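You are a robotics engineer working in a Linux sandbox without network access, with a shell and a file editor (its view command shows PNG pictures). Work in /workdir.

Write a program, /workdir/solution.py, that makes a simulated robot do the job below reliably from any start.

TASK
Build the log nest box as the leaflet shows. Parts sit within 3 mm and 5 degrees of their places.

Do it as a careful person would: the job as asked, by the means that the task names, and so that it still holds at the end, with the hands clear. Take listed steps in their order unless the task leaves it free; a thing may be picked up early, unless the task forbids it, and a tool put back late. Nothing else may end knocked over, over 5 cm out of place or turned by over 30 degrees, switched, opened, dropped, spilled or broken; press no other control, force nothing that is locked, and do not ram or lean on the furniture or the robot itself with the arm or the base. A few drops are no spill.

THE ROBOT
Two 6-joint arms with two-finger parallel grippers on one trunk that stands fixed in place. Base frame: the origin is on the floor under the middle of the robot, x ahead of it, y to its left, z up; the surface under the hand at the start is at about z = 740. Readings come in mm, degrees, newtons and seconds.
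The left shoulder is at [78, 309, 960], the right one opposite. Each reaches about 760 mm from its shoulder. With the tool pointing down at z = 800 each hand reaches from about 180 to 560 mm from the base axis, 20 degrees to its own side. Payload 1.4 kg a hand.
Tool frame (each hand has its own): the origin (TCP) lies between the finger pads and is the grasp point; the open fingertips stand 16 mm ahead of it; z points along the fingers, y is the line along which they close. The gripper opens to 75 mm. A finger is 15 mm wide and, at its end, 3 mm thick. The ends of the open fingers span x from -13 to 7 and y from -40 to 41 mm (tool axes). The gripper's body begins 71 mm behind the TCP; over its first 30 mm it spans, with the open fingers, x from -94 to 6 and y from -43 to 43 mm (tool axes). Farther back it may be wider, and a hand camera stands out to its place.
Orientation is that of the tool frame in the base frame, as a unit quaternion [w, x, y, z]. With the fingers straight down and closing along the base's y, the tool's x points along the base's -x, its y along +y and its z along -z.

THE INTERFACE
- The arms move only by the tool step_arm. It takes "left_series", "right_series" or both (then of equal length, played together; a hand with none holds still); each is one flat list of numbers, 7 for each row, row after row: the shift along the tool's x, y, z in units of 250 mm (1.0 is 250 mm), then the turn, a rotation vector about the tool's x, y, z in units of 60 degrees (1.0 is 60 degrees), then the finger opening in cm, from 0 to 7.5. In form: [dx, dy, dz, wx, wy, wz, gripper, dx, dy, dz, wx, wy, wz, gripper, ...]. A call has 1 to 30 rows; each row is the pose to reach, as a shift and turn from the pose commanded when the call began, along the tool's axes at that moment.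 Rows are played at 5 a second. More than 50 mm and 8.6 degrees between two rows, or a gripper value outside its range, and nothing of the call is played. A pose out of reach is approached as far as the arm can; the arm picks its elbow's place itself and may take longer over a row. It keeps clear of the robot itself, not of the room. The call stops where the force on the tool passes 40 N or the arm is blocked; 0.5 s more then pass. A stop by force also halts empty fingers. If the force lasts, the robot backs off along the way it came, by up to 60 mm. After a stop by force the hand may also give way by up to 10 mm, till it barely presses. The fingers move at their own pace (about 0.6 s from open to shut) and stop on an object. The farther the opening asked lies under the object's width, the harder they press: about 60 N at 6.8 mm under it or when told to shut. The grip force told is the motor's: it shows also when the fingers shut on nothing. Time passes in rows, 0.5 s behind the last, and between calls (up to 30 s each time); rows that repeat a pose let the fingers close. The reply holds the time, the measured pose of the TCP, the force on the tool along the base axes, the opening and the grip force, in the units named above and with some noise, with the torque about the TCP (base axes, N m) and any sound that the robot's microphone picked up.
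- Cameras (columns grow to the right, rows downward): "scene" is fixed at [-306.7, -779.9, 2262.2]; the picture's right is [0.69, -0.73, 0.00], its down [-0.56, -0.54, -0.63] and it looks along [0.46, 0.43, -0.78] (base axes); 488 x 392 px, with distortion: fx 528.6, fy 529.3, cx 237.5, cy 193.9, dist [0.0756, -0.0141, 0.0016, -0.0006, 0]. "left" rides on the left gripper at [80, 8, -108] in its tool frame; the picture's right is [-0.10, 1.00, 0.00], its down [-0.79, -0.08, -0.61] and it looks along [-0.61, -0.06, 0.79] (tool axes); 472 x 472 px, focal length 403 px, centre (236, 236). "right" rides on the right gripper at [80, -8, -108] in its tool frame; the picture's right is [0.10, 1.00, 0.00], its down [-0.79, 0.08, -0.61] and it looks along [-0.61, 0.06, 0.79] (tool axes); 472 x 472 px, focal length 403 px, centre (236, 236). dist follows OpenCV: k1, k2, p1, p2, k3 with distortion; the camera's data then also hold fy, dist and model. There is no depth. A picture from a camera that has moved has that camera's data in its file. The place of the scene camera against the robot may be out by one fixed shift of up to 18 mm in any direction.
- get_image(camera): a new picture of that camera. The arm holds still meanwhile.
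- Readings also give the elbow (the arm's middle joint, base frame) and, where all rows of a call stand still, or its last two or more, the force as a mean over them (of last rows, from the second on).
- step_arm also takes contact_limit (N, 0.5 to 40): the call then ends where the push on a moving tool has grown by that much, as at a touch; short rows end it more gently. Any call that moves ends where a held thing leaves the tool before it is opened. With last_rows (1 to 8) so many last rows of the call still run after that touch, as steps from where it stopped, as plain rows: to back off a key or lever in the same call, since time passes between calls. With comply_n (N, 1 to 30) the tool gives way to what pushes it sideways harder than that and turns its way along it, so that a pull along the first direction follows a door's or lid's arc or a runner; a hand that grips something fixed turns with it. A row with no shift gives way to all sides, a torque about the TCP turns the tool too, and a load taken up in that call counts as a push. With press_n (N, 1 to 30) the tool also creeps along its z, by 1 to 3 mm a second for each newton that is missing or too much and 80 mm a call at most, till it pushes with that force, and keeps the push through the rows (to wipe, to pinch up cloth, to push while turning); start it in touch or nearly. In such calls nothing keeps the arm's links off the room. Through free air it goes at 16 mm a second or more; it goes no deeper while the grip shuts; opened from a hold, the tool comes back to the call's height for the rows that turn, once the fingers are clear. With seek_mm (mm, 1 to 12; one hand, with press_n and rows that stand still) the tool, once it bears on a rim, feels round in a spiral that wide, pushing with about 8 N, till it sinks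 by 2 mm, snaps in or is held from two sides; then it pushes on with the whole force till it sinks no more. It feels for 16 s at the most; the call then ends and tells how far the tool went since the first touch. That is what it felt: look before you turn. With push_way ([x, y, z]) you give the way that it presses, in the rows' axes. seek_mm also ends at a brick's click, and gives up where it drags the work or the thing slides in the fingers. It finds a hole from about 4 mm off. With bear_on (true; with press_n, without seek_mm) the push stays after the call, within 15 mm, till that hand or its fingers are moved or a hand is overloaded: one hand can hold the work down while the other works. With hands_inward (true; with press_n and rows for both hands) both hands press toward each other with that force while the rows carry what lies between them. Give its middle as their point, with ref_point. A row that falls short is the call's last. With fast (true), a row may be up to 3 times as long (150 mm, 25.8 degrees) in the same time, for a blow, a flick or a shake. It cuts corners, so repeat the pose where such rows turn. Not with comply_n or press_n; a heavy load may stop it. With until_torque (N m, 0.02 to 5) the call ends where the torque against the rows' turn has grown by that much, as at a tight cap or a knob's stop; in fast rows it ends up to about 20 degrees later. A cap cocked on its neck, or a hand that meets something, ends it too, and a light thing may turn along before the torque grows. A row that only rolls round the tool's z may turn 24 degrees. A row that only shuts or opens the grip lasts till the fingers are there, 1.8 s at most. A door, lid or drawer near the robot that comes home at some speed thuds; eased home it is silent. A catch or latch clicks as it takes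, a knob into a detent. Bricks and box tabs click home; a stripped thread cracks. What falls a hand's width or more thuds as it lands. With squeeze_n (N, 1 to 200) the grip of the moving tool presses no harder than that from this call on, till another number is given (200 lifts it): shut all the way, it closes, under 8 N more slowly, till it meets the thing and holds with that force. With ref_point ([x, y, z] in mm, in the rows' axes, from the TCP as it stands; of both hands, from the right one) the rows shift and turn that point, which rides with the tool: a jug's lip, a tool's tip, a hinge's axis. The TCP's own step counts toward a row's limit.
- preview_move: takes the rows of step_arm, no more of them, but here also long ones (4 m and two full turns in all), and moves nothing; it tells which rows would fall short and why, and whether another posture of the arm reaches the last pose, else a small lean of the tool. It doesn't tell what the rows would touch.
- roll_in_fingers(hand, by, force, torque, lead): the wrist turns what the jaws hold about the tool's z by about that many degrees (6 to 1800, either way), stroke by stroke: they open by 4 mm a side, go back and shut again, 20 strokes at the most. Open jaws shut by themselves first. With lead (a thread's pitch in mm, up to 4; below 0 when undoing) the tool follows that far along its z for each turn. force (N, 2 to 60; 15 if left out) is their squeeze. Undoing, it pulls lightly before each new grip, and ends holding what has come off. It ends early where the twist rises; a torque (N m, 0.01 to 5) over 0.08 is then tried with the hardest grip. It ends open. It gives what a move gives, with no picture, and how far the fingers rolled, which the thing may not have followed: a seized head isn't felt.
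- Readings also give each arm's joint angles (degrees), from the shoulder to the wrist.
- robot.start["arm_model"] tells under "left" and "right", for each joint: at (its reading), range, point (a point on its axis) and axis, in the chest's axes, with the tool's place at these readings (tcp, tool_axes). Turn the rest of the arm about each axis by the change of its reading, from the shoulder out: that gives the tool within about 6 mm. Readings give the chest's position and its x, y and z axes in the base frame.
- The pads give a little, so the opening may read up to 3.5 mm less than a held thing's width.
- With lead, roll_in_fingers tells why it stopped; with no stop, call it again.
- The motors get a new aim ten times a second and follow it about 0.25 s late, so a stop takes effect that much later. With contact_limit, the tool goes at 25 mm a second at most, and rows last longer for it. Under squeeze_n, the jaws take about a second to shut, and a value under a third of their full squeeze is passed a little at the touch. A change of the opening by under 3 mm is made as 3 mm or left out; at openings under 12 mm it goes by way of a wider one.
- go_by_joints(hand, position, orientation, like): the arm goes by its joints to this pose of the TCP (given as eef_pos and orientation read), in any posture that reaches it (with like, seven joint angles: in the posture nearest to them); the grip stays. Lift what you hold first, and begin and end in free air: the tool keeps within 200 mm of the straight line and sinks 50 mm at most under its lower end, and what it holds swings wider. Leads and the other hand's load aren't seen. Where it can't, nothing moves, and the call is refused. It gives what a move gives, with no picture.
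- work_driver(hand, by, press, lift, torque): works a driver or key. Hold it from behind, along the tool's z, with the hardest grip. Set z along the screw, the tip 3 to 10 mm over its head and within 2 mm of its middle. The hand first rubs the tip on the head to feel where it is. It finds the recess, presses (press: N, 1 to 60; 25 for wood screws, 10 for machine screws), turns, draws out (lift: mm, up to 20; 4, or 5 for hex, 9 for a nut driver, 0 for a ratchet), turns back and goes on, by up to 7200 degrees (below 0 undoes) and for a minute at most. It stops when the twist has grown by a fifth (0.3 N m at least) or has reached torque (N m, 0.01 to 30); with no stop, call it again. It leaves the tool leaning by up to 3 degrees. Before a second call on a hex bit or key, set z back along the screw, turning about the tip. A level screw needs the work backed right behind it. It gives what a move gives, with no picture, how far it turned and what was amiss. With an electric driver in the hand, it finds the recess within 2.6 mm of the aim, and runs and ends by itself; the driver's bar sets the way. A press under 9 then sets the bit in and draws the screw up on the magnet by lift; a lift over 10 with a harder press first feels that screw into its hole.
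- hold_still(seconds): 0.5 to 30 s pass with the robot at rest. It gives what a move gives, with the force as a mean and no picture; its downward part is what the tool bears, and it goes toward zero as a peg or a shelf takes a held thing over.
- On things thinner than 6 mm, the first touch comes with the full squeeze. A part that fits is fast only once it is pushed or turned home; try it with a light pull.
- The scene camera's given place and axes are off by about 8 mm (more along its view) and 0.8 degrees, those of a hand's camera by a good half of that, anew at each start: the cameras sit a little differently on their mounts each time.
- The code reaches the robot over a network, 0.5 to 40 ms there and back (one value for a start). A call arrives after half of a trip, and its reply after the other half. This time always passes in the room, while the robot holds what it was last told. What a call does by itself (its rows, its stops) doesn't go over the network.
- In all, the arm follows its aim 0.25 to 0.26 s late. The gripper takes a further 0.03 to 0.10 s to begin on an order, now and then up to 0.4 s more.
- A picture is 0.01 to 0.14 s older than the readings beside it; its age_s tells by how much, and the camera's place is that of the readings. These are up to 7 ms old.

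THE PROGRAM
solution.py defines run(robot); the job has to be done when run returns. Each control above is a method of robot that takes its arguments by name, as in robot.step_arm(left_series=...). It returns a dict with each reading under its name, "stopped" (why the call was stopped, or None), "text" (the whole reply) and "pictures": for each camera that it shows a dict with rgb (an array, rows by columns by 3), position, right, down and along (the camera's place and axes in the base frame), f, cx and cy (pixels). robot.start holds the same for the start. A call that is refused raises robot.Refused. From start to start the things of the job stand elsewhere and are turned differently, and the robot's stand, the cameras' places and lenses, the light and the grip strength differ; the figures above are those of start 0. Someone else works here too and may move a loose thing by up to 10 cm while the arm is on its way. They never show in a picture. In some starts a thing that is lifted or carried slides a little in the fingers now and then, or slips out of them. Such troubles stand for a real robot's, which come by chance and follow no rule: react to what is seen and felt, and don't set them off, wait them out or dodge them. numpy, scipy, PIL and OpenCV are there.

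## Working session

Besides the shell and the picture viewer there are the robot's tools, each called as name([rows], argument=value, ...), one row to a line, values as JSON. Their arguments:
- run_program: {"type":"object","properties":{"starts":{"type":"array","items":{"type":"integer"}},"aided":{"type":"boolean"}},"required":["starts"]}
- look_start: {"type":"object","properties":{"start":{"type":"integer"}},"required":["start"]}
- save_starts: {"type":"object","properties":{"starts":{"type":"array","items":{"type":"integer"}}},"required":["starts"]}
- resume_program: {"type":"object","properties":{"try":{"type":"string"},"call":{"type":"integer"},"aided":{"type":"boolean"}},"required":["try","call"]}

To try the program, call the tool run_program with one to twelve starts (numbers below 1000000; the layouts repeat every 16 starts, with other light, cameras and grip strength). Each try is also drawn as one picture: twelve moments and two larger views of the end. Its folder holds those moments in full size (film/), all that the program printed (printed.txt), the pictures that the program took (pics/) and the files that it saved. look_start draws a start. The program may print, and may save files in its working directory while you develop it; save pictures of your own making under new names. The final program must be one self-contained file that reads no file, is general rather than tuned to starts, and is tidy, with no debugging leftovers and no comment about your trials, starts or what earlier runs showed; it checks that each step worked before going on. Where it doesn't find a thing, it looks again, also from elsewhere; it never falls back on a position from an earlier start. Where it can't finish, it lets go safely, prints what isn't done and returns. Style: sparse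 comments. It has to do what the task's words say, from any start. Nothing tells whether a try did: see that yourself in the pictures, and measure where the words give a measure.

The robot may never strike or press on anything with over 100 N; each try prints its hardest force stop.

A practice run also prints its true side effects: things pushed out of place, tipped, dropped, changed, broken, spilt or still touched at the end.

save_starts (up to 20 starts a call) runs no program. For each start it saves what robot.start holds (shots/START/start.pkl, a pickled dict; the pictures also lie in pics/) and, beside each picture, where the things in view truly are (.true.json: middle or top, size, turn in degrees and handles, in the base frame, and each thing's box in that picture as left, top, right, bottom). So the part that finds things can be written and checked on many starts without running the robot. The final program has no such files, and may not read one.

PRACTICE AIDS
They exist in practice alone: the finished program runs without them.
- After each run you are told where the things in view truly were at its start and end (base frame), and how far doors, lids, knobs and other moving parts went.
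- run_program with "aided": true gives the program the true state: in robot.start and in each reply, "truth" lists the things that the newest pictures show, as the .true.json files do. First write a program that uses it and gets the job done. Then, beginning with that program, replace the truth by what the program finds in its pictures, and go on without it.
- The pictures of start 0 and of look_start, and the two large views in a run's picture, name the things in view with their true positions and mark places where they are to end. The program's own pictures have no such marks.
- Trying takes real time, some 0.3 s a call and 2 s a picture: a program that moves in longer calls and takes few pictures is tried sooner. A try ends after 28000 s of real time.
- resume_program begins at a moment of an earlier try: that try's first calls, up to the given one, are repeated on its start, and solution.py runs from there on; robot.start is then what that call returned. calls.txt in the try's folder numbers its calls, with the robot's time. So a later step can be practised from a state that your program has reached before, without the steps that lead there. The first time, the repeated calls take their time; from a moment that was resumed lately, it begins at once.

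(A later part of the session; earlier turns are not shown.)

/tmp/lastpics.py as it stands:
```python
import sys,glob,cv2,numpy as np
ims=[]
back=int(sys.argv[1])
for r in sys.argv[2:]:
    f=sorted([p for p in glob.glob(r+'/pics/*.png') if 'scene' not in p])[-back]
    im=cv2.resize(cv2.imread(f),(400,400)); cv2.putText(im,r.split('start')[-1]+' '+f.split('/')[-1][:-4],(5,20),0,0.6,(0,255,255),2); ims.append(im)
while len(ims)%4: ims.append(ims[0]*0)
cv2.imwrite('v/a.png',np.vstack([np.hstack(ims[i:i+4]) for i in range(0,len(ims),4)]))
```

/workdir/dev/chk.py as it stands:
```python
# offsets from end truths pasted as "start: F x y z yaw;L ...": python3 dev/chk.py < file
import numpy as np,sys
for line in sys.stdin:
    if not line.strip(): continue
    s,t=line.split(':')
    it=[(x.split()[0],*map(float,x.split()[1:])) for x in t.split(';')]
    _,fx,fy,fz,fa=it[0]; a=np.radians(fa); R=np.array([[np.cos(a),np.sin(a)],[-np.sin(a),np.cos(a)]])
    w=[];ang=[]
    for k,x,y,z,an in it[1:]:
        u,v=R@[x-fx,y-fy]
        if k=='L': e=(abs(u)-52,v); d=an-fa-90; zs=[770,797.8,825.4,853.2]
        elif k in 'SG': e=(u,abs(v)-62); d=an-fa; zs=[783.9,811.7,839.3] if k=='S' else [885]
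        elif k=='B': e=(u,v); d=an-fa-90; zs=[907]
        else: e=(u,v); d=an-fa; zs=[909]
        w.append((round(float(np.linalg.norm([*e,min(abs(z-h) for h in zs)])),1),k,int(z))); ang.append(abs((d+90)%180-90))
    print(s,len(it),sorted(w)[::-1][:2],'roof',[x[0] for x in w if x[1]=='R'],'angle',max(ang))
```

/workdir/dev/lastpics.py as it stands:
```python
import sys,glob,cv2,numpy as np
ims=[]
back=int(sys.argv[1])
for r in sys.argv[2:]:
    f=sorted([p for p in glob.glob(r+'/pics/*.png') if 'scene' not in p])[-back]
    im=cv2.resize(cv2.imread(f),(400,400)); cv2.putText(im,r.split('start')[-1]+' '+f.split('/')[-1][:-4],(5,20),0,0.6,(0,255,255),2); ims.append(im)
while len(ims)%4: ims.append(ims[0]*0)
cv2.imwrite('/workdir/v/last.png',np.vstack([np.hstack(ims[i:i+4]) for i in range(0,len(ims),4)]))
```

run_program(starts=[704,705,707,708,709,711,712,714,715,716,718,719])

```text
start 704: the program ran to its end; ended at 727 s after 435 calls; force stops 0; side effects: none; picture: runs/032_start704/film.png
truly, at the start (base frame, mm): nest box floor middle [591.0, 58.0, 755.0], turned 94.0 degrees; long log middle [373.0, 283.0, 754.0], turned -78.0 degrees; long log middle [428.0, 264.0, 754.0], turned -90.0 degrees; short log middle [576.0, -117.0, 754.0], turned -5.0 degrees; short log middle [443.0, -163.0, 754.0], turned -1.0 degrees; long log middle [488.0, 268.0, 754.0], turned -92.0 degrees; long log middle [530.0, 275.0, 754.0], turned -91.0 degrees; short log middle [501.0, -232.0, 754.0], turned -24.0 degrees; short log middle [467.0, -460.0, 754.0], turned 163.0 degrees; long log middle [583.0, 306.0, 754.0], turned -91.0 degrees; long log middle [754.0, 235.0, 754.0], turned 102.0 degrees; short log middle [459.0, -311.0, 754.0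], turned 4.0 degrees; short log middle [454.0, -387.0, 754.0], turned 13.0 degrees; long log middle [661.0, 353.0, 754.0], turned -96.0 degrees; long log middle [360.0, 27.0, 754.0], turned -85.0 degrees; holed gable middle [453.0, 433.0, 772.0], turned 28.0 degrees
truly, at the end (base frame, mm): nest box floor middle [446.0, 21.0, 755.0], turned 91.0 degrees; long log middle [445.0, 73.0, 798.0], turned 1.0 degrees; long log middle [446.0, -31.0, 770.0], turned -180.0 degrees; short log middle [383.0, 20.0, 784.0], turned 90.0 degrees; short log middle [508.0, 21.0, 784.0], turned 91.0 degrees; long log middle [446.0, 73.0, 770.0], turned -180.0 degrees; long log middle [446.0, -31.0, 798.0], turned -179.0 degrees; short log middle [508.0, 22.0, 812.0], turned 90.0 degrees; short log middle [383.0, 20.0, 839.0], turned -89.0 degrees; long log middle [446.0, -31.0, 825.0], turned -179.0 degrees; long log middle [444.0, 73.0, 853.0], turned -179.0 degrees; short log middle [384.0, 20.0, 812.0], turned 90.0 degrees; short log middle [507.0, 22.0, 839.0], turned 91.0 degrees; long log middle [446.0, -31.0, 853.0], turned -179.0 degrees; long log middle [445.0, 73.0, 825.0], turned 1.0 degrees; holed gable middle [383.0, 20.0, 885.0], turned -89.0 degrees
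The nest box is built.

start 705: the program ran to its end; ended at 714 s after 422 calls; force stops 0; side effects: none; picture: runs/032_start705/film.png
truly, at the start (base frame, mm): nest box floor middle [555.0, -40.0, 755.0], turned -88.0 degrees; long log middle [314.0, 244.0, 754.0], turned -109.0 degrees; long log middle [385.0, 201.0, 754.0], turned -96.0 degrees; short log middle [361.0, -130.0, 754.0], turned 3.0 degrees; short log middle [473.0, -192.0, 754.0], turned -20.0 degrees; long log middle [438.0, 220.0, 754.0], turned -91.0 degrees; long log middle [490.0, 205.0, 754.0], turned -87.0 degrees; short log middle [411.0, -269.0, 754.0], turned -1.0 degrees; short log middle [446.0, -348.0, 754.0], turned -9.0 degrees; long log middle [539.0, 204.0, 754.0], turned -88.0 degrees; long log middle [596.0, 252.0, 754.0], turned -96.0 degrees; short log middle [324.0, -424.0, 754.0], turned -103.0 degrees; short log middle [575.0, -513.0, 754.0], turned 168.0 degrees; long log middle [653.0, 187.0, 754.0], turned 93.0 degrees; long log middle [305.0, 47.0, 754.0], turned -96.0 degrees; holed gable middle [351.0, 443.0, 772.0], turned -127.0 degrees
truly, at the end (base frame, mm): nest box floor middle [411.0, -29.0, 755.0], turned -92.0 degrees; long log middle [409.0, -81.0, 770.0], turned 178.0 degrees; short log middle [348.0, -26.0, 839.0], turned 88.0 degrees; short log middle [472.0, -31.0, 784.0], turned 88.0 degrees; long log middle [412.0, 23.0, 770.0], turned 178.0 degrees; short log middle [348.0, -27.0, 784.0], turned 88.0 degrees; short log middle [473.0, -30.0, 812.0], turned 89.0 degrees; long log middle [412.0, 23.0, 798.0], turned 178.0 degrees; short log middle [349.0, -27.0, 812.0], turned 89.0 degrees; short log middle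 [472.0, -30.0, 839.0], turned -92.0 degrees; long log middle [412.0, 24.0, 853.0], turned 178.0 degrees; long log middle [412.0, 24.0, 825.0], turned -1.0 degrees; holed gable middle [348.0, -26.0, 885.0], turned 88.0 degrees; plain gable middle [472.0, -30.0, 885.0], turned 88.0 degrees; green roof middle [410.0, -28.0, 909.0], turned 88.0 degrees
The nest box is built.

start 707: the program ran to its end; ended at 743 s after 443 calls; force stops 0; side effects: none; picture: runs/032_start707/film.png
truly, at the start (base frame, mm): nest box floor middle [455.0, 78.0, 755.0], turned -90.0 degrees; long log middle [281.0, 296.0, 754.0], turned -76.0 degrees; long log middle [586.0, 275.0, 754.0], turned 89.0 degrees; short log middle [358.0, -67.0, 754.0], turned -16.0 degrees; short log middle [325.0, -304.0, 754.0], turned 5.0 degrees; long log middle [313.0, 609.0, 754.0], turned 69.0 degrees; long log middle [411.0, 332.0, 754.0], turned -111.0 degrees; short log middle [348.0, -157.0, 754.0], turned 8.0 degrees; short log middle [362.0, -218.0, 754.0], turned -2.0 degrees; long log middle [486.0, 279.0, 754.0], turned 95.0 degrees; long log middle [547.0, 307.0, 754.0], turned -93.0 degrees; short log middle [338.0, -260.0, 754.0], turned 1.0 degrees; short log middle [453.0, -407.0, 754.0], turned 24.0 degrees; long log middle [632.0, 264.0, 754.0], turned -85.0 degrees; long log middle [314.0, 65.0, 754.0], turned 91.0 degrees; holed gable middle [453.0, 539.0, 772.0], turned 115.0 degrees
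truly, at the end (base frame, mm): nest box floor middle [397.0, 60.0, 755.0], turned -90.0 degrees; long log middle [397.0, 112.0, 770.0], turned 0.0 degrees; long log middle [397.0, 112.0, 798.0], turned 0.0 degrees; short log middle [458.0, 61.0, 839.0], turned 90.0 degrees; short log middle [335.0, 60.0, 812.0], turned 90.0 degrees; long log middle [397.0, 112.0, 825.0], turned 0.0 degrees; long log middle [397.0, 8.0, 798.0], turned -180.0 degrees; short log middle [459.0, 60.0, 784.0], turned 90.0 degrees; short log middle [335.0, 60.0, 784.0], turned 90.0 degrees; long log middle [398.0, 8.0, 770.0], turned 0.0 degrees; long log middle [397.0, 8.0, 825.0], turned -180.0 degrees; short log middle [459.0, 60.0, 812.0], turned 90.0 degrees; short log middle [334.0, 60.0, 839.0], turned 90.0 degrees; long log middle [397.0, 113.0, 853.0], turned 0.0 degrees; long log middle [396.0, 9.0, 853.0], turned 0.0 degrees; holed gable middle [334.0, 60.0, 885.0], turned 90.0 degrees
The nest box is built.

start 708: the program ran to its end; ended at 762 s after 457 calls; force stops 0; side effects: none; picture: runs/032_start708/film.png
truly, at the start (base frame, mm): nest box floor middle [575.0, 44.0, 755.0], turned -93.0 degrees; long log middle [350.0, 242.0, 754.0], turned -87.0 degrees; long log middle [396.0, 267.0, 754.0], turned -93.0 degrees; short log middle [584.0, -78.0, 754.0], turned 176.0 degrees; short log middle [445.0, -151.0, 754.0], turned -6.0 degrees; long log middle [450.0, 241.0, 754.0], turned -91.0 degrees; long log middle [568.0, 241.0, 754.0], turned -84.0 degrees; short log middle [431.0, -196.0, 754.0], turned 0.0 degrees; short log middle [530.0, -439.0, 754.0], turned 4.0 degrees; long log middle [709.0, 71.0, 754.0], turned 90.0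 degrees; long log middle [619.0, 262.0, 754.0], turned -92.0 degrees; short log middle [462.0, -245.0, 754.0], turned 2.0 degrees; short log middle [410.0, -337.0, 754.0], turned 35.0 degrees; long log middle [716.0, 275.0, 754.0], turned -50.0 degrees; long log middle [374.0, -27.0, 754.0], turned 76.0 degrees; holed gable middle [478.0, 498.0, 772.0], turned -35.0 degrees
truly, at the end (base frame, mm): nest box floor middle [441.0, 48.0, 755.0], turned -89.0 degrees; long log middle [442.0, -4.0, 770.0], turned 1.0 degrees; long log middle [439.0, 99.0, 798.0], turned -179.0 degrees; short log middle [502.0, 49.0, 784.0], turned -89.0 degrees; short log middle [378.0, 46.0, 784.0], turned 91.0 degrees; long log middle [439.0, 100.0, 770.0], turned -179.0 degrees; long log middle [441.0, -5.0, 798.0], turned 1.0 degrees; short log middle [502.0, 49.0, 812.0], turned 91.0 degrees; short log middle [378.0, 46.0, 839.0], turned 91.0 degrees; long log middle [439.0, 99.0, 853.0], turned -179.0 degrees; long log middle [441.0, -5.0, 825.0], turned 1.0 degrees; short log middle [378.0, 46.0, 812.0], turned 91.0 degrees; short log middle [502.0, 48.0, 839.0], turned 91.0 degrees; long log middle [441.0, -5.0, 853.0], turned 1.0 degrees; long log middle [439.0, 99.0, 825.0], turned 1.0 degrees; holed gable middle [378.0, 45.0, 885.0], turned -89.0 degrees
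The nest box is built.

start 709: the program ran to its end; ended at 818 s after 489 calls; force stops 0; side effects: none; picture: runs/032_start709/film.png
truly, at the start (base frame, mm): nest box floor middle [480.0, 0.0, 755.0], turned -90.0 degrees; long log middle [290.0, 190.0, 754.0], turned -64.0 degrees; long log middle [383.0, 520.0, 754.0], turned -35.0 degrees; short log middle [449.0, -118.0, 754.0], turned 7.0 degrees; short log middle [336.0, -230.0, 754.0], turned 17.0 degrees; long log middle [381.0, 210.0, 754.0], turned -92.0 degrees; long log middle [422.0, 229.0, 754.0], turned -93.0 degrees; short log middle [526.0, -464.0, 754.0], turned 171.0 degrees; short log middle [365.0, -306.0, 754.0], turned 167.0 degrees; long log middle [462.0, 213.0, 754.0], turned 89.0 degrees; long log middle [535.0, 219.0, 754.0], turned -80.0 degrees; short log middle [338.0, -360.0, 754.0], turned 1.0 degrees; short log middle [328.0, -523.0, 754.0], turned 102.0 degrees; long log middle [615.0, 151.0, 754.0], turned -97.0 degrees; long log middle [271.0, -88.0, 754.0], turned -104.0 degrees; holed gable middle [350.0, 384.0, 772.0], turned -24.0 degrees
truly, at the end (base frame, mm): nest box floor middle [401.0, -20.0, 755.0], turned -90.0 degrees; long log middle [401.0, -72.0, 770.0], turned 180.0 degrees; long log middle [400.0, 33.0, 853.0], turned 0.0 degrees; short log middle [338.0, -19.0, 839.0], turned 91.0 degrees; short log middle [463.0, -20.0, 784.0], turned 90.0 degrees; long log middle [401.0, 32.0, 770.0], turned 180.0 degrees; long log middle [401.0, -72.0, 798.0], turned -180.0 degrees; short log middle [338.0, -20.0, 812.0], turned -90.0 degrees; short log middle [338.0, -20.0, 784.0], turned -90.0 degrees; long log middle [400.0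, 32.0, 798.0], turned 0.0 degrees; long log middle [399.0, 33.0, 825.0], turned 0.0 degrees; short log middle [462.0, -19.0, 812.0], turned 90.0 degrees; short log middle [462.0, -19.0, 839.0], turned -89.0 degrees; long log middle [401.0, -71.0, 853.0], turned 0.0 degrees; long log middle [400.0, -71.0, 825.0], turned -180.0 degrees; holed gable middle [338.0, -20.0, 885.0], turned -90.0 degrees
The nest box is built.

start 711: the program ran to its end; ended at 850 s after 511 calls; force stops 0; side effects: none; picture: runs/032_start711/film.png
truly, at the start (base frame, mm): nest box floor middle [616.0, -115.0, 755.0], turned -96.0 degrees; long log middle [388.0, 144.0, 754.0], turned -99.0 degrees; long log middle [417.0, 397.0, 754.0], turned 34.0 degrees; short log middle [440.0, -318.0, 754.0], turned -127.0 degrees; short log middle [402.0, -212.0, 754.0], turned -2.0 degrees; long log middle [330.0, 190.0, 754.0], turned -91.0 degrees; long log middle [478.0, 160.0, 754.0], turned -66.0 degrees; short log middle [485.0, -655.0, 754.0], turned 128.0 degrees; short log middle [434.0, -415.0, 754.0], turned -6.0 degrees; long log middle [566.0, 138.0, 754.0], turned -92.0 degrees; long log middle [627.0, 140.0, 754.0], turned -88.0 degrees; short log middle [413.0, -457.0, 754.0], turned 0.0 degrees; short log middle [527.0, -510.0, 754.0], turned 0.0 degrees; long log middle [684.0, 103.0, 754.0], turned -89.0 degrees; long log middle [378.0, -54.0, 754.0], turned -83.0 degrees; holed gable middle [606.0, 319.0, 772.0], turned -163.0 degrees
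truly, at the end (base frame, mm): nest box floor middle [440.0, -48.0, 755.0], turned -91.0 degrees; long log middle [438.0, -101.0, 825.0], turned -1.0 degrees; long log middle [440.0, 3.0, 825.0], turned -1.0 degrees; short log middle [377.0, -47.0, 784.0], turned -91.0 degrees; short log middle [501.0, -49.0, 784.0], turned 89.0 degrees; long log middle [440.0, 4.0, 798.0], turned -1.0 degrees; long log middle [438.0, -100.0, 770.0], turned -1.0 degrees; short log middle [377.0, -47.0, 839.0], turned -91.0 degrees; short log middle [501.0, -50.0, 812.0], turned 89.0 degrees; long log middle [440.0, 4.0, 770.0], turned -1.0 degrees; long log middle [438.0, -101.0, 853.0], turned -2.0 degrees; short log middle [377.0, -48.0, 812.0], turned 89.0 degrees; short log middle [501.0, -51.0, 839.0], turned 89.0 degrees; long log middle [441.0, 3.0, 853.0], turned -2.0 degrees; long log middle [438.0, -100.0, 798.0], turned 179.0 degrees; holed gable middle [378.0, -47.0, 885.0], turned 88.0 degrees
The nest box is built.

start 712: the program ran to its end; ended at 923 s after 548 calls; force stops 0; side effects: none; picture: runs/032_start712/film.png
truly, at the start (base frame, mm): nest box floor middle [534.0, -110.0, 755.0], turned -95.0 degrees; long log middle [305.0, 127.0, 754.0], turned -85.0 degrees; long log middle [380.0, 125.0, 754.0], turned -91.0 degrees; short log middle [450.0, -235.0, 754.0], turned 6.0 degrees; short log middle [381.0, -296.0, 754.0], turned -1.0 degrees; long log middle [427.0, 132.0, 754.0], turned -93.0 degrees; long log middle [677.0, 219.0, 754.0], turned 86.0 degrees; short log middle [384.0, -353.0, 754.0], turned -1.0 degrees; short log middle [406.0, -401.0, 754.0], turned -8.0 degrees; long log middle [523.0, 306.0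, 754.0], turned -78.0 degrees; long log middle [542.0, 90.0, 754.0], turned -106.0 degrees; short log middle [386.0, -495.0, 754.0], turned 1.0 degrees; short log middle [284.0, -440.0, 754.0], turned -89.0 degrees; long log middle [609.0, 159.0, 754.0], turned -94.0 degrees; long log middle [381.0, 14.0, 754.0], turned -1.0 degrees; holed gable middle [341.0, 303.0, 772.0], turned 61.0 degrees
truly, at the end (base frame, mm): nest box floor middle [473.0, -71.0, 755.0], turned -91.0 degrees; long log middle [474.0, -19.0, 770.0], turned -2.0 degrees; long log middle [471.0, -123.0, 770.0], turned 178.0 degrees; short log middle [411.0, -70.0, 784.0], turned 88.0 degrees; long log middle [471.0, -124.0, 825.0], turned 178.0 degrees; short log middle [411.0, -70.0, 812.0], turned 88.0 degrees; long log middle [474.0, -20.0, 798.0], turned -2.0 degrees; long log middle [474.0, -20.0, 825.0], turned 178.0 degrees; short log middle [410.0, -69.0, 839.0], turned 88.0 degrees; long log middle [472.0, -123.0, 798.0], turned -2.0 degrees; holed gable middle [411.0, -69.0, 885.0], turned -92.0 degrees; green roof middle [473.0, -71.0, 909.0], turned -92.0 degrees
The nest box is built.

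start 714: the program ran to its end; ended at 702 s after 415 calls; force stops 0; side effects: none; picture: runs/032_start714/film.png
truly, at the start (base frame, mm): nest box floor middle [480.0, -50.0, 755.0], turned -90.0 degrees; long log middle [289.0, 194.0, 754.0], turned -90.0 degrees; long log middle [327.0, 170.0, 754.0], turned -92.0 degrees; short log middle [338.0, -169.0, 754.0], turned -85.0 degrees; short log middle [649.0, -19.0, 754.0], turned -79.0 degrees; long log middle [372.0, 142.0, 754.0], turned -95.0 degrees; long log middle [418.0, 165.0, 754.0], turned -89.0 degrees; short log middle [349.0, -305.0, 754.0], turned 0.0 degrees; short log middle [385.0, -352.0, 754.0], turned -2.0 degrees; long log middle [472.0, 143.0, 754.0], turned -85.0 degrees; long log middle [547.0, 186.0, 754.0], turned -101.0 degrees; short log middle [381.0, -407.0, 754.0], turned -14.0 degrees; short log middle [364.0, -522.0, 754.0], turned 123.0 degrees; long log middle [597.0, 254.0, 754.0], turned -89.0 degrees; long log middle [276.0, -115.0, 754.0], turned -88.0 degrees; holed gable middle [463.0, 367.0, 772.0], turned 103.0 degrees
truly, at the end (base frame, mm): nest box floor middle [424.0, -58.0, 755.0], turned -89.0 degrees; long log middle [426.0, -110.0, 853.0], turned 1.0 degrees; long log middle [426.0, -110.0, 825.0], turned -179.0 degrees; short log middle [486.0, -56.0, 784.0], turned -89.0 degrees; short log middle [362.0, -59.0, 784.0], turned -89.0 degrees; long log middle [425.0, -110.0, 798.0], turned -179.0 degrees; long log middle [424.0, -6.0, 798.0], turned 1.0 degrees; short log middle [487.0, -57.0, 812.0], turned 91.0 degrees; short log middle [363.0, -59.0, 812.0], turned 91.0 degrees; long log middle [423.0, -6.0, 770.0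], turned 1.0 degrees; long log middle [424.0, -6.0, 825.0], turned 1.0 degrees; short log middle [487.0, -57.0, 839.0], turned 91.0 degrees; short log middle [363.0, -58.0, 839.0], turned -89.0 degrees; long log middle [423.0, -6.0, 853.0], turned 1.0 degrees; long log middle [425.0, -110.0, 770.0], turned -179.0 degrees; holed gable middle [363.0, -59.0, 885.0], turned -89.0 degrees
The nest box is built.

start 715: the program ran to its end; ended at 692 s after 410 calls; force stops 0; side effects: none; picture: runs/032_start715/film.png
truly, at the start (base frame, mm): nest box floor middle [543.0, 66.0, 755.0], turned -89.0 degrees; long log middle [359.0, 453.0, 754.0], turned 102.0 degrees; long log middle [339.0, 258.0, 754.0], turned 79.0 degrees; short log middle [396.0, -110.0, 754.0], turned -4.0 degrees; short log middle [391.0, -155.0, 754.0], turned -4.0 degrees; long log middle [434.0, 282.0, 754.0], turned -93.0 degrees; long log middle [490.0, 270.0, 754.0], turned -92.0 degrees; short log middle [388.0, -197.0, 754.0], turned 3.0 degrees; short log middle [377.0, -252.0, 754.0], turned -11.0 degrees; long log middle [579.0, 276.0, 754.0], turned -88.0 degrees; long log middle [694.0, 243.0, 754.0], turned 79.0 degrees; short log middle [524.0, -170.0, 754.0], turned -112.0 degrees; short log middle [413.0, -425.0, 754.0], turned -150.0 degrees; long log middle [627.0, 280.0, 754.0], turned -84.0 degrees; long log middle [316.0, 61.0, 754.0], turned -80.0 degrees; holed gable middle [546.0, 437.0, 772.0], turned -5.0 degrees
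truly, at the end (base frame, mm): nest box floor middle [409.0, 46.0, 755.0], turned -89.0 degrees; long log middle [409.0, -7.0, 825.0], turned 1.0 degrees; long log middle [410.0, -6.0, 770.0], turned 1.0 degrees; short log middle [471.0, 47.0, 784.0], turned 91.0 degrees; short log middle [347.0, 44.0, 784.0], turned 91.0 degrees; long log middle [408.0, 98.0, 770.0], turned -179.0 degrees; long log middle [409.0, -6.0, 798.0], turned -179.0 degrees; short log middle [470.0, 46.0, 812.0], turned 91.0 degrees; short log middle [471.0, 46.0, 839.0], turned 91.0 degrees; long log middle [408.0, 98.0, 798.0], turned 1.0 degrees; long log middle [409.0, 98.0, 853.0], turned -179.0 degrees; short log middle [346.0, 44.0, 812.0], turned -89.0 degrees; short log middle [347.0, 45.0, 839.0], turned -89.0 degrees; long log middle [408.0, 97.0, 825.0], turned 1.0 degrees; long log middle [410.0, -6.0, 853.0], turned -179.0 degrees; holed gable middle [347.0, 45.0, 885.0], turned -89.0 degrees
The nest box is built.

start 716: the program ran to its end; ended at 716 s after 417 calls; force stops 0; side effects: none; picture: runs/032_start716/film.png
truly, at the start (base frame, mm): nest box floor middle [656.0, -115.0, 755.0], turned 96.0 degrees; long log middle [327.0, 242.0, 754.0], turned 86.0 degrees; long log middle [384.0, 153.0, 754.0], turned -88.0 degrees; short log middle [405.0, -206.0, 754.0], turned 1.0 degrees; short log middle [397.0, -257.0, 754.0], turned -5.0 degrees; long log middle [433.0, 183.0, 754.0], turned -84.0 degrees; long log middle [488.0, 141.0, 754.0], turned -94.0 degrees; short log middle [409.0, -304.0, 754.0], turned -1.0 degrees; short log middle [493.0, -436.0, 754.0], turned 78.0 degrees; long log middle [569.0, 341.0, 754.0],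 turned 144.0 degrees; long log middle [594.0, 172.0, 754.0], turned -140.0 degrees; short log middle [364.0, -376.0, 754.0], turned -22.0 degrees; short log middle [364.0, -504.0, 754.0], turned 136.0 degrees; long log middle [491.0, -85.0, 754.0], turned 111.0 degrees; long log middle [332.0, -53.0, 754.0], turned -86.0 degrees; holed gable middle [409.0, 373.0, 772.0], turned 96.0 degrees
truly, at the end (base frame, mm): nest box floor middle [409.0, -59.0, 755.0], turned 88.0 degrees; long log middle [412.0, -7.0, 798.0], turned -2.0 degrees; long log middle [407.0, -111.0, 770.0], turned 178.0 degrees; short log middle [471.0, -61.0, 784.0], turned 88.0 degrees; short log middle [347.0, -57.0, 784.0], turned 88.0 degrees; long log middle [411.0, -7.0, 770.0], turned -2.0 degrees; long log middle [406.0, -110.0, 825.0], turned -2.0 degrees; short log middle [471.0, -61.0, 812.0], turned 88.0 degrees; short log middle [471.0, -61.0, 839.0], turned 88.0 degrees; long log middle [407.0, -111.0, 853.0], turned 178.0 degrees; long log middle [407.0, -111.0, 798.0], turned 178.0 degrees; short log middle [347.0, -56.0, 812.0], turned 88.0 degrees; short log middle [347.0, -56.0, 839.0], turned -92.0 degrees; long log middle [411.0, -6.0, 825.0], turned -2.0 degrees; long log middle [411.0, -7.0, 853.0], turned -2.0 degrees; holed gable middle [347.0, -56.0, 885.0], turned 88.0 degrees
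The nest box is built.

start 718: the program ran to its end; ended at 819 s after 480 calls; force stops 0; side effects: none; picture: runs/032_start718/film.png
truly, at the start (base frame, mm): nest box floor middle [430.0, 100.0, 755.0], turned -90.0 degrees; long log middle [301.0, 441.0, 754.0], turned -180.0 degrees; long log middle [242.0, 326.0, 754.0], turned -104.0 degrees; short log middle [403.0, -16.0, 754.0], turned -3.0 degrees; short log middle [277.0, -107.0, 754.0], turned -11.0 degrees; long log middle [299.0, 308.0, 754.0], turned -92.0 degrees; long log middle [375.0, 328.0, 754.0], turned -90.0 degrees; short log middle [316.0, -165.0, 754.0], turned 8.0 degrees; short log middle [275.0, -211.0, 754.0], turned -180.0 degrees; long log middle [433.0, 291.0, 754.0], turned 82.0 degrees; long log middle [373.0, 519.0, 754.0], turned 6.0 degrees; short log middle [332.0, -313.0, 754.0], turned 29.0 degrees; short log middle [306.0, -58.0, 754.0], turned 179.0 degrees; long log middle [527.0, 321.0, 754.0], turned -122.0 degrees; long log middle [209.0, 78.0, 754.0], turned -93.0 degrees; holed gable middle [221.0, 543.0, 772.0], turned 62.0 degrees
truly, at the end (base frame, mm): nest box floor middle [391.0, 65.0, 755.0], turned -90.0 degrees; long log middle [391.0, 117.0, 853.0], turned -180.0 degrees; long log middle [391.0, 117.0, 825.0], turned -180.0 degrees; short log middle [328.0, 64.0, 812.0], turned 90.0 degrees; short log middle [329.0, 64.0, 784.0], turned -90.0 degrees; long log middle [391.0, 117.0, 770.0], turned 0.0 degrees; long log middle [391.0, 12.0, 798.0], turned -180.0 degrees; short log middle [453.0, 65.0, 784.0], turned 90.0 degrees; short log middle [329.0, 65.0, 839.0], turned -90.0 degrees; long log middle [391.0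, 13.0, 770.0], turned 0.0 degrees; long log middle [391.0, 13.0, 853.0], turned 0.0 degrees; short log middle [452.0, 65.0, 812.0], turned 90.0 degrees; short log middle [453.0, 65.0, 839.0], turned -90.0 degrees; long log middle [390.0, 116.0, 798.0], turned -180.0 degrees; long log middle [390.0, 13.0, 825.0], turned -180.0 degrees; holed gable middle [329.0, 65.0, 885.0], turned -90.0 degrees
The nest box is built.

start 719: the program ran to its end; ended at 745 s after 441 calls; force stops 0; side effects: none; picture: runs/032_start719/film.png
truly, at the start (base frame, mm): nest box floor middle [567.0, 91.0, 755.0], turned -84.0 degrees; long log middle [358.0, 354.0, 754.0], turned -96.0 degrees; long log middle [417.0, 294.0, 754.0], turned -81.0 degrees; short log middle [417.0, -55.0, 754.0], turned -6.0 degrees; short log middle [437.0, -116.0, 754.0], turned -8.0 degrees; long log middle [479.0, 328.0, 754.0], turned -85.0 degrees; long log middle [531.0, 299.0, 754.0], turned -97.0 degrees; short log middle [452.0, -211.0, 754.0], turned 4.0 degrees; short log middle [440.0, -405.0, 754.0], turned -148.0 degrees; long log middle [619.0, 333.0, 754.0], turned -78.0 degrees; long log middle [729.0, 118.0, 754.0], turned 87.0 degrees; short log middle [453.0, -260.0, 754.0], turned 6.0 degrees; short log middle [473.0, -319.0, 754.0], turned 9.0 degrees; long log middle [725.0, 328.0, 754.0], turned -85.0 degrees; long log middle [364.0, 67.0, 754.0], turned -84.0 degrees; holed gable middle [439.0, 500.0, 772.0], turned 162.0 degrees
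truly, at the end (base frame, mm): nest box floor middle [434.0, 49.0, 755.0], turned -88.0 degrees; long log middle [435.0, -1.0, 825.0], turned -178.0 degrees; long log middle [432.0, 102.0, 770.0], turned -178.0 degrees; short log middle [371.0, 49.0, 839.0], turned 92.0 degrees; short log middle [496.0, 52.0, 784.0], turned 92.0 degrees; long log middle [432.0, 102.0, 798.0], turned -178.0 degrees; long log middle [436.0, -2.0, 798.0], turned -178.0 degrees; short log middle [372.0, 47.0, 784.0], turned 92.0 degrees; short log middle [495.0, 53.0, 839.0], turned -88.0 degrees; long log middle [432.0, 103.0, 825.0], turned 2.0 degrees; long log middle [432.0, 103.0, 853.0], turned -178.0 degrees; short log middle [496.0, 52.0, 812.0], turned 92.0 degrees; short log middle [372.0, 48.0, 812.0], turned 92.0 degrees; long log middle [435.0, -1.0, 853.0], turned 2.0 degrees; long log middle [436.0, -2.0, 770.0], turned -178.0 degrees; holed gable middle [371.0, 49.0, 885.0], turned 92.0 degrees
The nest box is built.
```

```bash
cd /workdir && python3 dev/chk.py <<'E'
704:F 446 21 755 91;L 445 73 798 1;L 446 -31 770 -180;S 383 20 784 90;S 508 21 784 91;L 446 73 770 -180;L 446 -31 798 -179;S 508 22 812 90;S 383 20 839 -89;L 446 -31 825 -179;L 444 73 853 -179;S 384 20 812 90;S 507 22 839 91;L 446 -31 853 -179;L 445 73 825 1;G 383 20 885 -89
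705:F 411 -29 755 -92;L 409 -81 770 178;S 348 -26 839 88;S 472 -31 784 88;L 412 23 770 178;S 348 -27 784 88;S 473 -30 812 89;L 412 23 798 178;S 349 -27 812 89;S 472 -30 839 -92;L 412 24 853 178;L 412 24 825 -1;G 348 -26 885 88;G 472 -30 885 88;R 410 -28 909 88
707:F 397 60 755 -90;L 397 112 770 0;L 397 112 798 0;S 458 61 839 90;S 335 60 812 90;L 397 112 825 0;L 397 8 798 -180;S 459 60 784 90;S 335 60 784 90;L 398 8 770 0;L 397 8 825 -180;S 459 60 812 90;S 334 60 839 90;L 397 113 853 0;L 396 9 853 0;G 334 60 885 90
708:F 441 48 755 -89;L 442 -4 770 1;L 439 99 798 -179;S 502 49 784 -89;S 378 46 784 91;L 439 100 770 -179;L 441 -5 798 1;S 502 49 812 91;S 378 46 839 91;L 439 99 853 -179;L 441 -5 825 1;S 378 46 812 91;S 502 48 839 91;L 441 -5 853 1;L 439 99 825 1;G 378 45 885 -89
709:F 401 -20 755 -90;L 401 -72 770 180;L 400 33 853 0;S 338 -19 839 91;S 463 -20 784 90;L 401 32 770 180;L 401 -72 798 -180;S 338 -20 812 -90;S 338 -20 784 -90;L 400 32 798 0;L 399 33 825 0;S 462 -19 812 90;S 462 -19 839 -89;L 401 -71 853 0;L 400 -71 825 -180;G 338 -20 885 -90
711:F 440 -48 755 -91;L 438 -101 825 -1;L 440 3 825 -1;S 377 -47 784 -91;S 501 -49 784 89;L 440 4 798 -1;L 438 -100 770 -1;S 377 -47 839 -91;S 501 -50 812 89;L 440 4 770 -1;L 438 -101 853 -2;S 377 -48 812 89;S 501 -51 839 89;L 441 3 853 -2;L 438 -100 798 179;G 378 -47 885 88
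712:F 473 -71 755 -91;L 474 -19 770 -2;L 471 -123 770 178;S 411 -70 784 88;L 471 -124 825 178;S 411 -70 812 88;L 474 -20 798 -2;L 474 -20 825 178;S 410 -69 839 88;L 472 -123 798 -2;G 411 -69 885 -92;R 473 -71 909 -92
714:F 424 -58 755 -89;L 426 -110 853 1;L 426 -110 825 -179;S 486 -56 784 -89;S 362 -59 784 -89;L 425 -110 798 -179;L 424 -6 798 1;S 487 -57 812 91;S 363 -59 812 91;L 423 -6 770 1;L 424 -6 825 1;S 487 -57 839 91;S 363 -58 839 -89;L 423 -6 853 1;L 425 -110 770 -179;G 363 -59 885 -89
715:F 409 46 755 -89;L 409 -7 825 1;L 410 -6 770 1;S 471 47 784 91;S 347 44 784 91;L 408 98 770 -179;L 409 -6 798 -179;S 470 46 812 91;S 471 46 839 91;L 408 98 798 1;L 409 98 853 -179;S 346 44 812 -89;S 347 45 839 -89;L 408 97 825 1;L 410 -6 853 -179;G 347 45 885 -89
716:F 409 -59 755 88;L 412 -7 798 -2;L 407 -111 770 178;S 471 -61 784 88;S 347 -57 784 88;L 411 -7 770 -2;L 406 -110 825 -2;S 471 -61 812 88;S 471 -61 839 88;L 407 -111 853 178;L 407 -111 798 178;S 347 -56 812 88;S 347 -56 839 -92;L 411 -6 825 -2;L 411 -7 853 -2;G 347 -56 885 88
718:F 391 65 755 -90;L 391 117 853 -180;L 391 117 825 -180;S 328 64 812 90;S 329 64 784 -90;L 391 117 770 0;L 391 12 798 -180;S 453 65 784 90;S 329 65 839 -90;L 391 13 770 0;L 391 13 853 0;S 452 65 812 90;S 453 65 839 -90;L 390 116 798 -180;L 390 13 825 -180;G 329 65 885 -90
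719:F 434 49 755 -88;L 435 -1 825 -178;L 432 102 770 -178;S 371 49 839 92;S 496 52 784 92;L 432 102 798 -178;L 436 -2 798 -178;S 372 47 784 92;S 495 53 839 -88;L 432 103 825 2;L 432 103 853 -178;S 496 52 812 92;S 372 48 812 92;L 435 -1 853 2;L 436 -2 770 -178;G 371 49 885 92
E
python3 dev/lastpics.py 1 runs/032_*; cmp solution.py final_032.bak && cmp solution.py runs/032_start704/solution.py && echo "solution.py is the tested file"; grep -l -i -E "left the tool|stopped" runs/032_*/calls.txt
```

```text
704 16 [(1.1, 'S', 839), (1.1, 'S', 784)] roof [] angle 1.0
705 15 [(1.5, 'S', 839), (1.5, 'G', 885)] roof [1.4] angle 1.0
707 16 [(1.4, 'S', 839), (1.4, 'L', 853)] roof [] angle 0.0
708 16 [(2.2, 'G', 885), (1.5, 'S', 839)] roof [] angle 0.0
709 16 [(2.3, 'L', 825), (1.5, 'L', 825)] roof [] angle 1.0
711 16 [(2.2, 'S', 839), (1.5, 'S', 812)] roof [] angle 1.0
712 12 [(1.5, 'L', 825), (1.4, 'S', 839)] roof [0.0] angle 1.0
714 16 [(1.5, 'S', 839), (1.2, 'L', 825)] roof [] angle 0.0
715 16 [(1.5, 'S', 812), (1.4, 'S', 812)] roof [] angle 0.0
716 16 [(1.6, 'L', 825), (1.2, 'L', 798)] roof [] angle 0.0
718 16 [(1.4, 'S', 812), (1.4, 'L', 798)] roof [] angle 0.0
719 16 [(2.4, 'S', 839), (2.4, 'G', 885)] roof [] angle 0.0
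solution.py is the tested file
```

View /workdir/v/last.png

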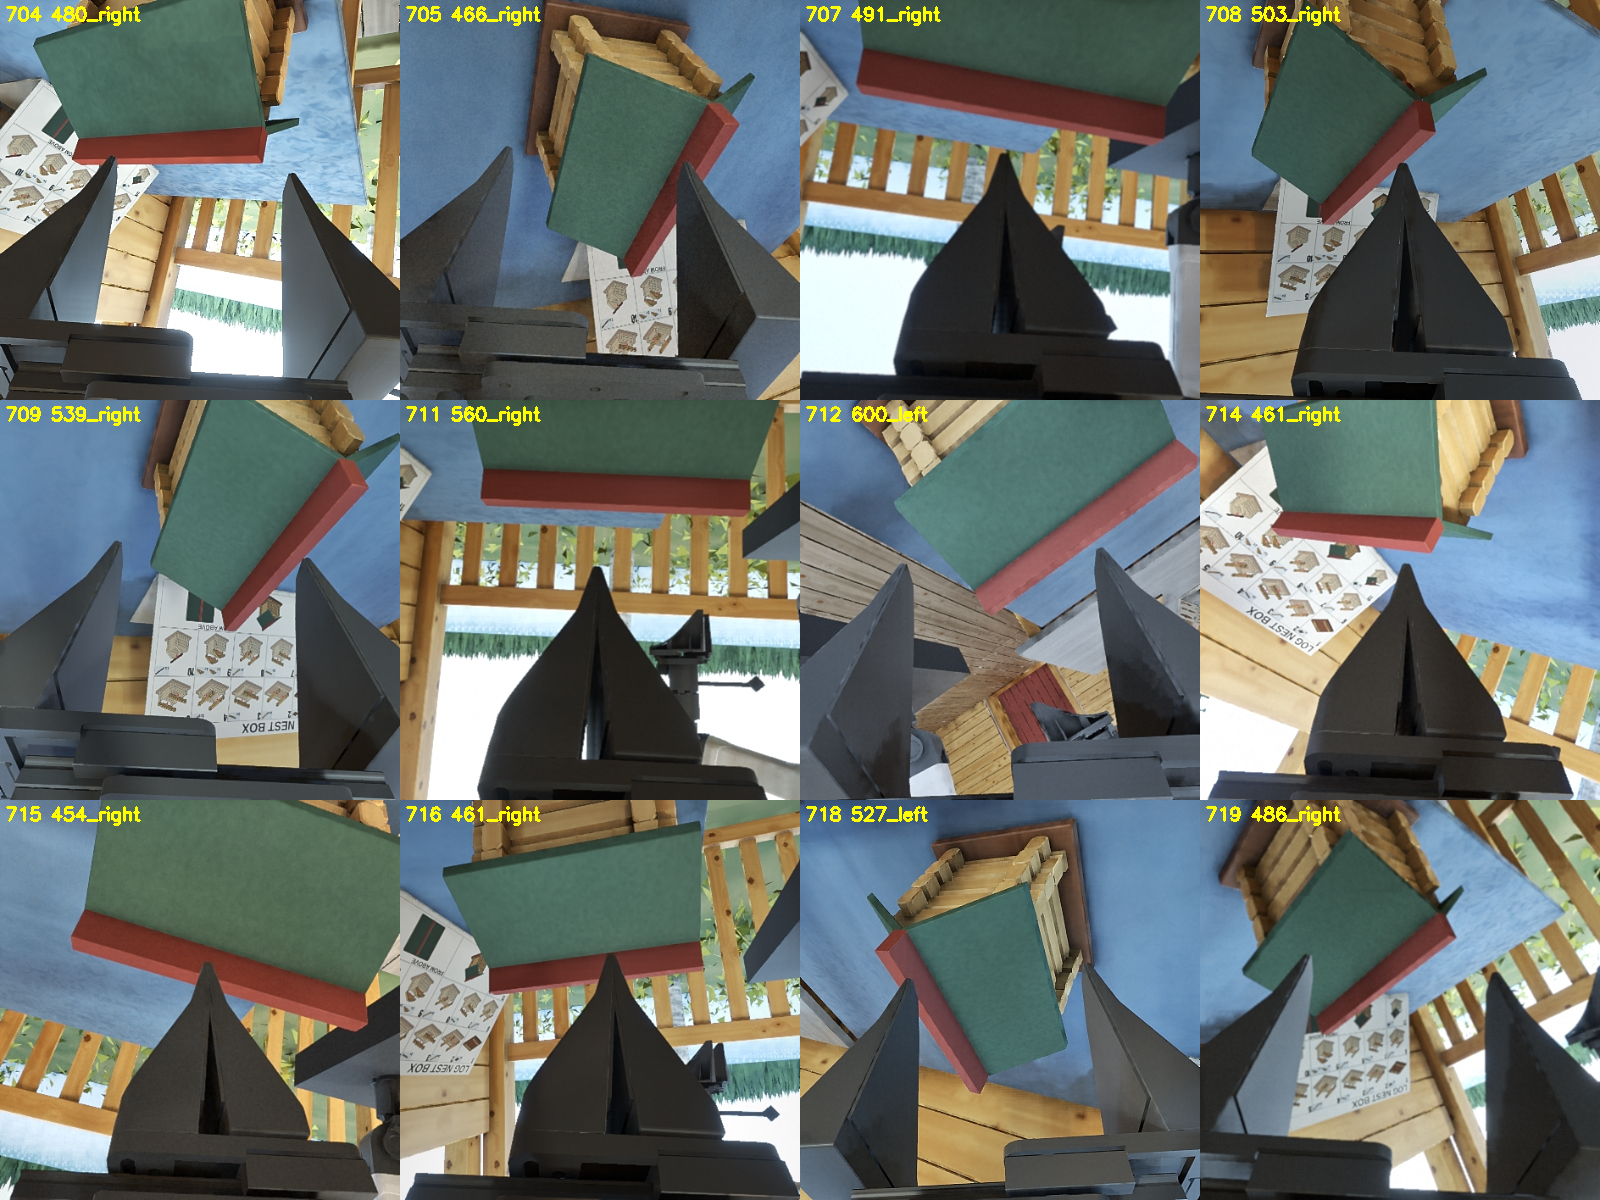

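```bash
cd /workdir && cmp solution.py final_032.bak && cmp solution.py runs/032_start704/solution.py && echo same && wc -l solution.py && python3 -m py_compile solution.py && echo compiles; grep -nE "open\(|pickle|truth|np\.save|imwrite|\.load\(" solution.py; grep -c "#" solution.py; ls runs | tail -14; for d in runs/032_*; do echo "$d: $(tail -n 2 $d/printed.txt | tr '\n' ' ' | cut -c1-200)"; done
```

```text
same
2413 solution.py
compiles
27
030_start627
031_start627
032_start704
032_start705
032_start707
032_start708
032_start709
032_start711
032_start712
032_start714
032_start715
032_start716
032_start718
032_start719
runs/032_start704: The nest box is built. 
runs/032_start705: The nest box is built. 
runs/032_start707: The nest box is built. 
runs/032_start708: The nest box is built. 
runs/032_start709: The nest box is built. 
runs/032_start711: The nest box is built. 
runs/032_start712: The nest box is built. 
runs/032_start714: The nest box is built. 
runs/032_start715: The nest box is built. 
runs/032_start716: The nest box is built. 
runs/032_start718: The nest box is built. 
runs/032_start719: The nest box is built. 
```

View /workdir/v/last.png

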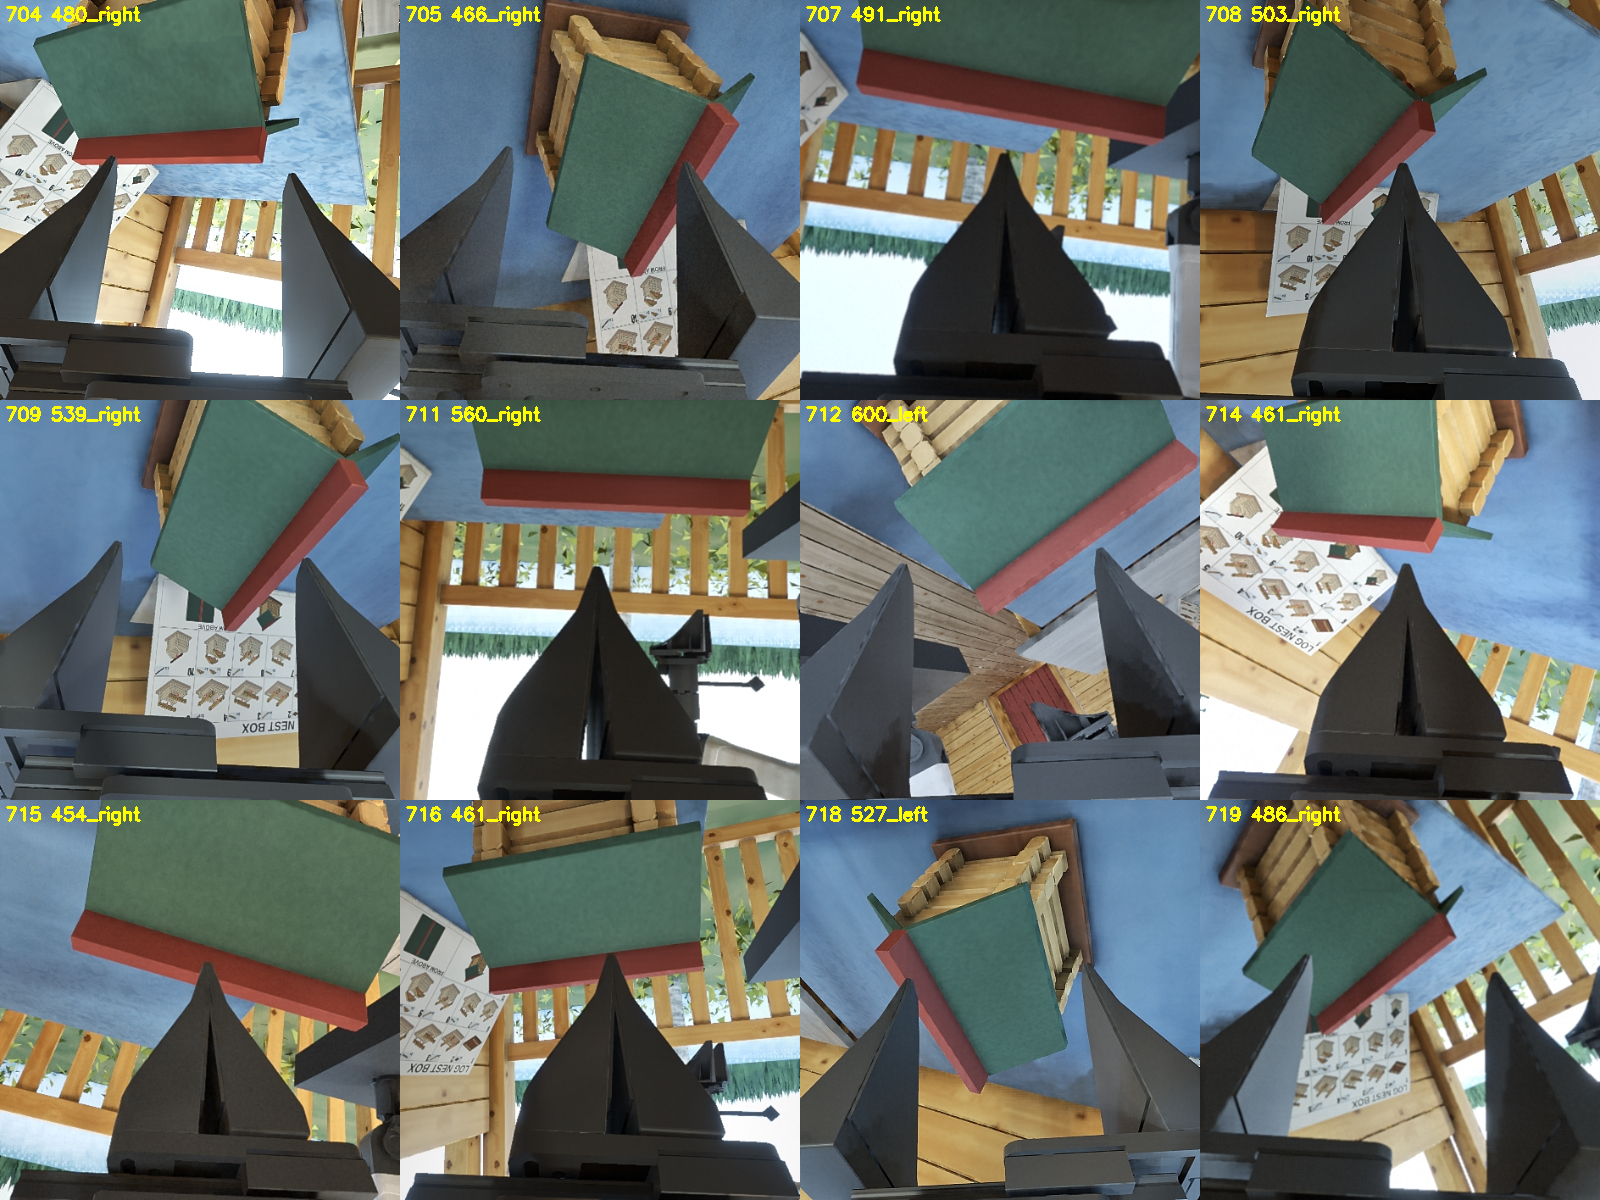

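```bash
cd /workdir && ls runs/032_start707 runs/032_start707/film; python3 - <<'E'
from PIL import Image
import glob
for s in (707,711,715):
    for f in sorted(glob.glob(f'runs/032_start{s}/*.png'))+sorted(glob.glob(f'runs/032_start{s}/film/*'))[-3:]:
        try: print(f, Image.open(f).size)
        except Exception as e: print(f,e)
E
```

```text
runs/032_start707:
calls.txt
film
film.png
pics
printed.txt
solution.py

runs/032_start707/film:
00_0s.png
01_27s.png
02_65s.png
03_94s.png
04_119s.png
05_169s.png
06_214s.png
07_308s.png
08_387s.png
09_490s.png
10_680s.png
11_743s.png
runs/032_start707/film.png (1280, 1000)
runs/032_start707/film/09_490s.png (640, 400)
runs/032_start707/film/10_680s.png (640, 400)
runs/032_start707/film/11_743s.png (640, 400)
runs/032_start711/film.png (1280, 1000)
runs/032_start711/film/09_605s.png (640, 400)
runs/032_start711/film/10_793s.png (640, 400)
runs/032_start711/film/11_850s.png (640, 400)
runs/032_start715/film.png (1280, 1000)
runs/032_start715/film/09_451s.png (640, 400)
runs/032_start715/film/10_563s.png (640, 400)
runs/032_start715/film/11_692s.png (640, 400)
```

```bash
cd /workdir && python3 - <<'E'
from PIL import Image
W=Image.new('RGB',(1280,1200))
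for i,s in enumerate((707,711,715)):
    im=Image.open(f'runs/032_start{s}/film.png').convert('RGB')
    W.paste(im.crop((0,600,1280,1000)),(0,400*i))
W.save('v/ends3.png')
E
```

```text
(no output)
```

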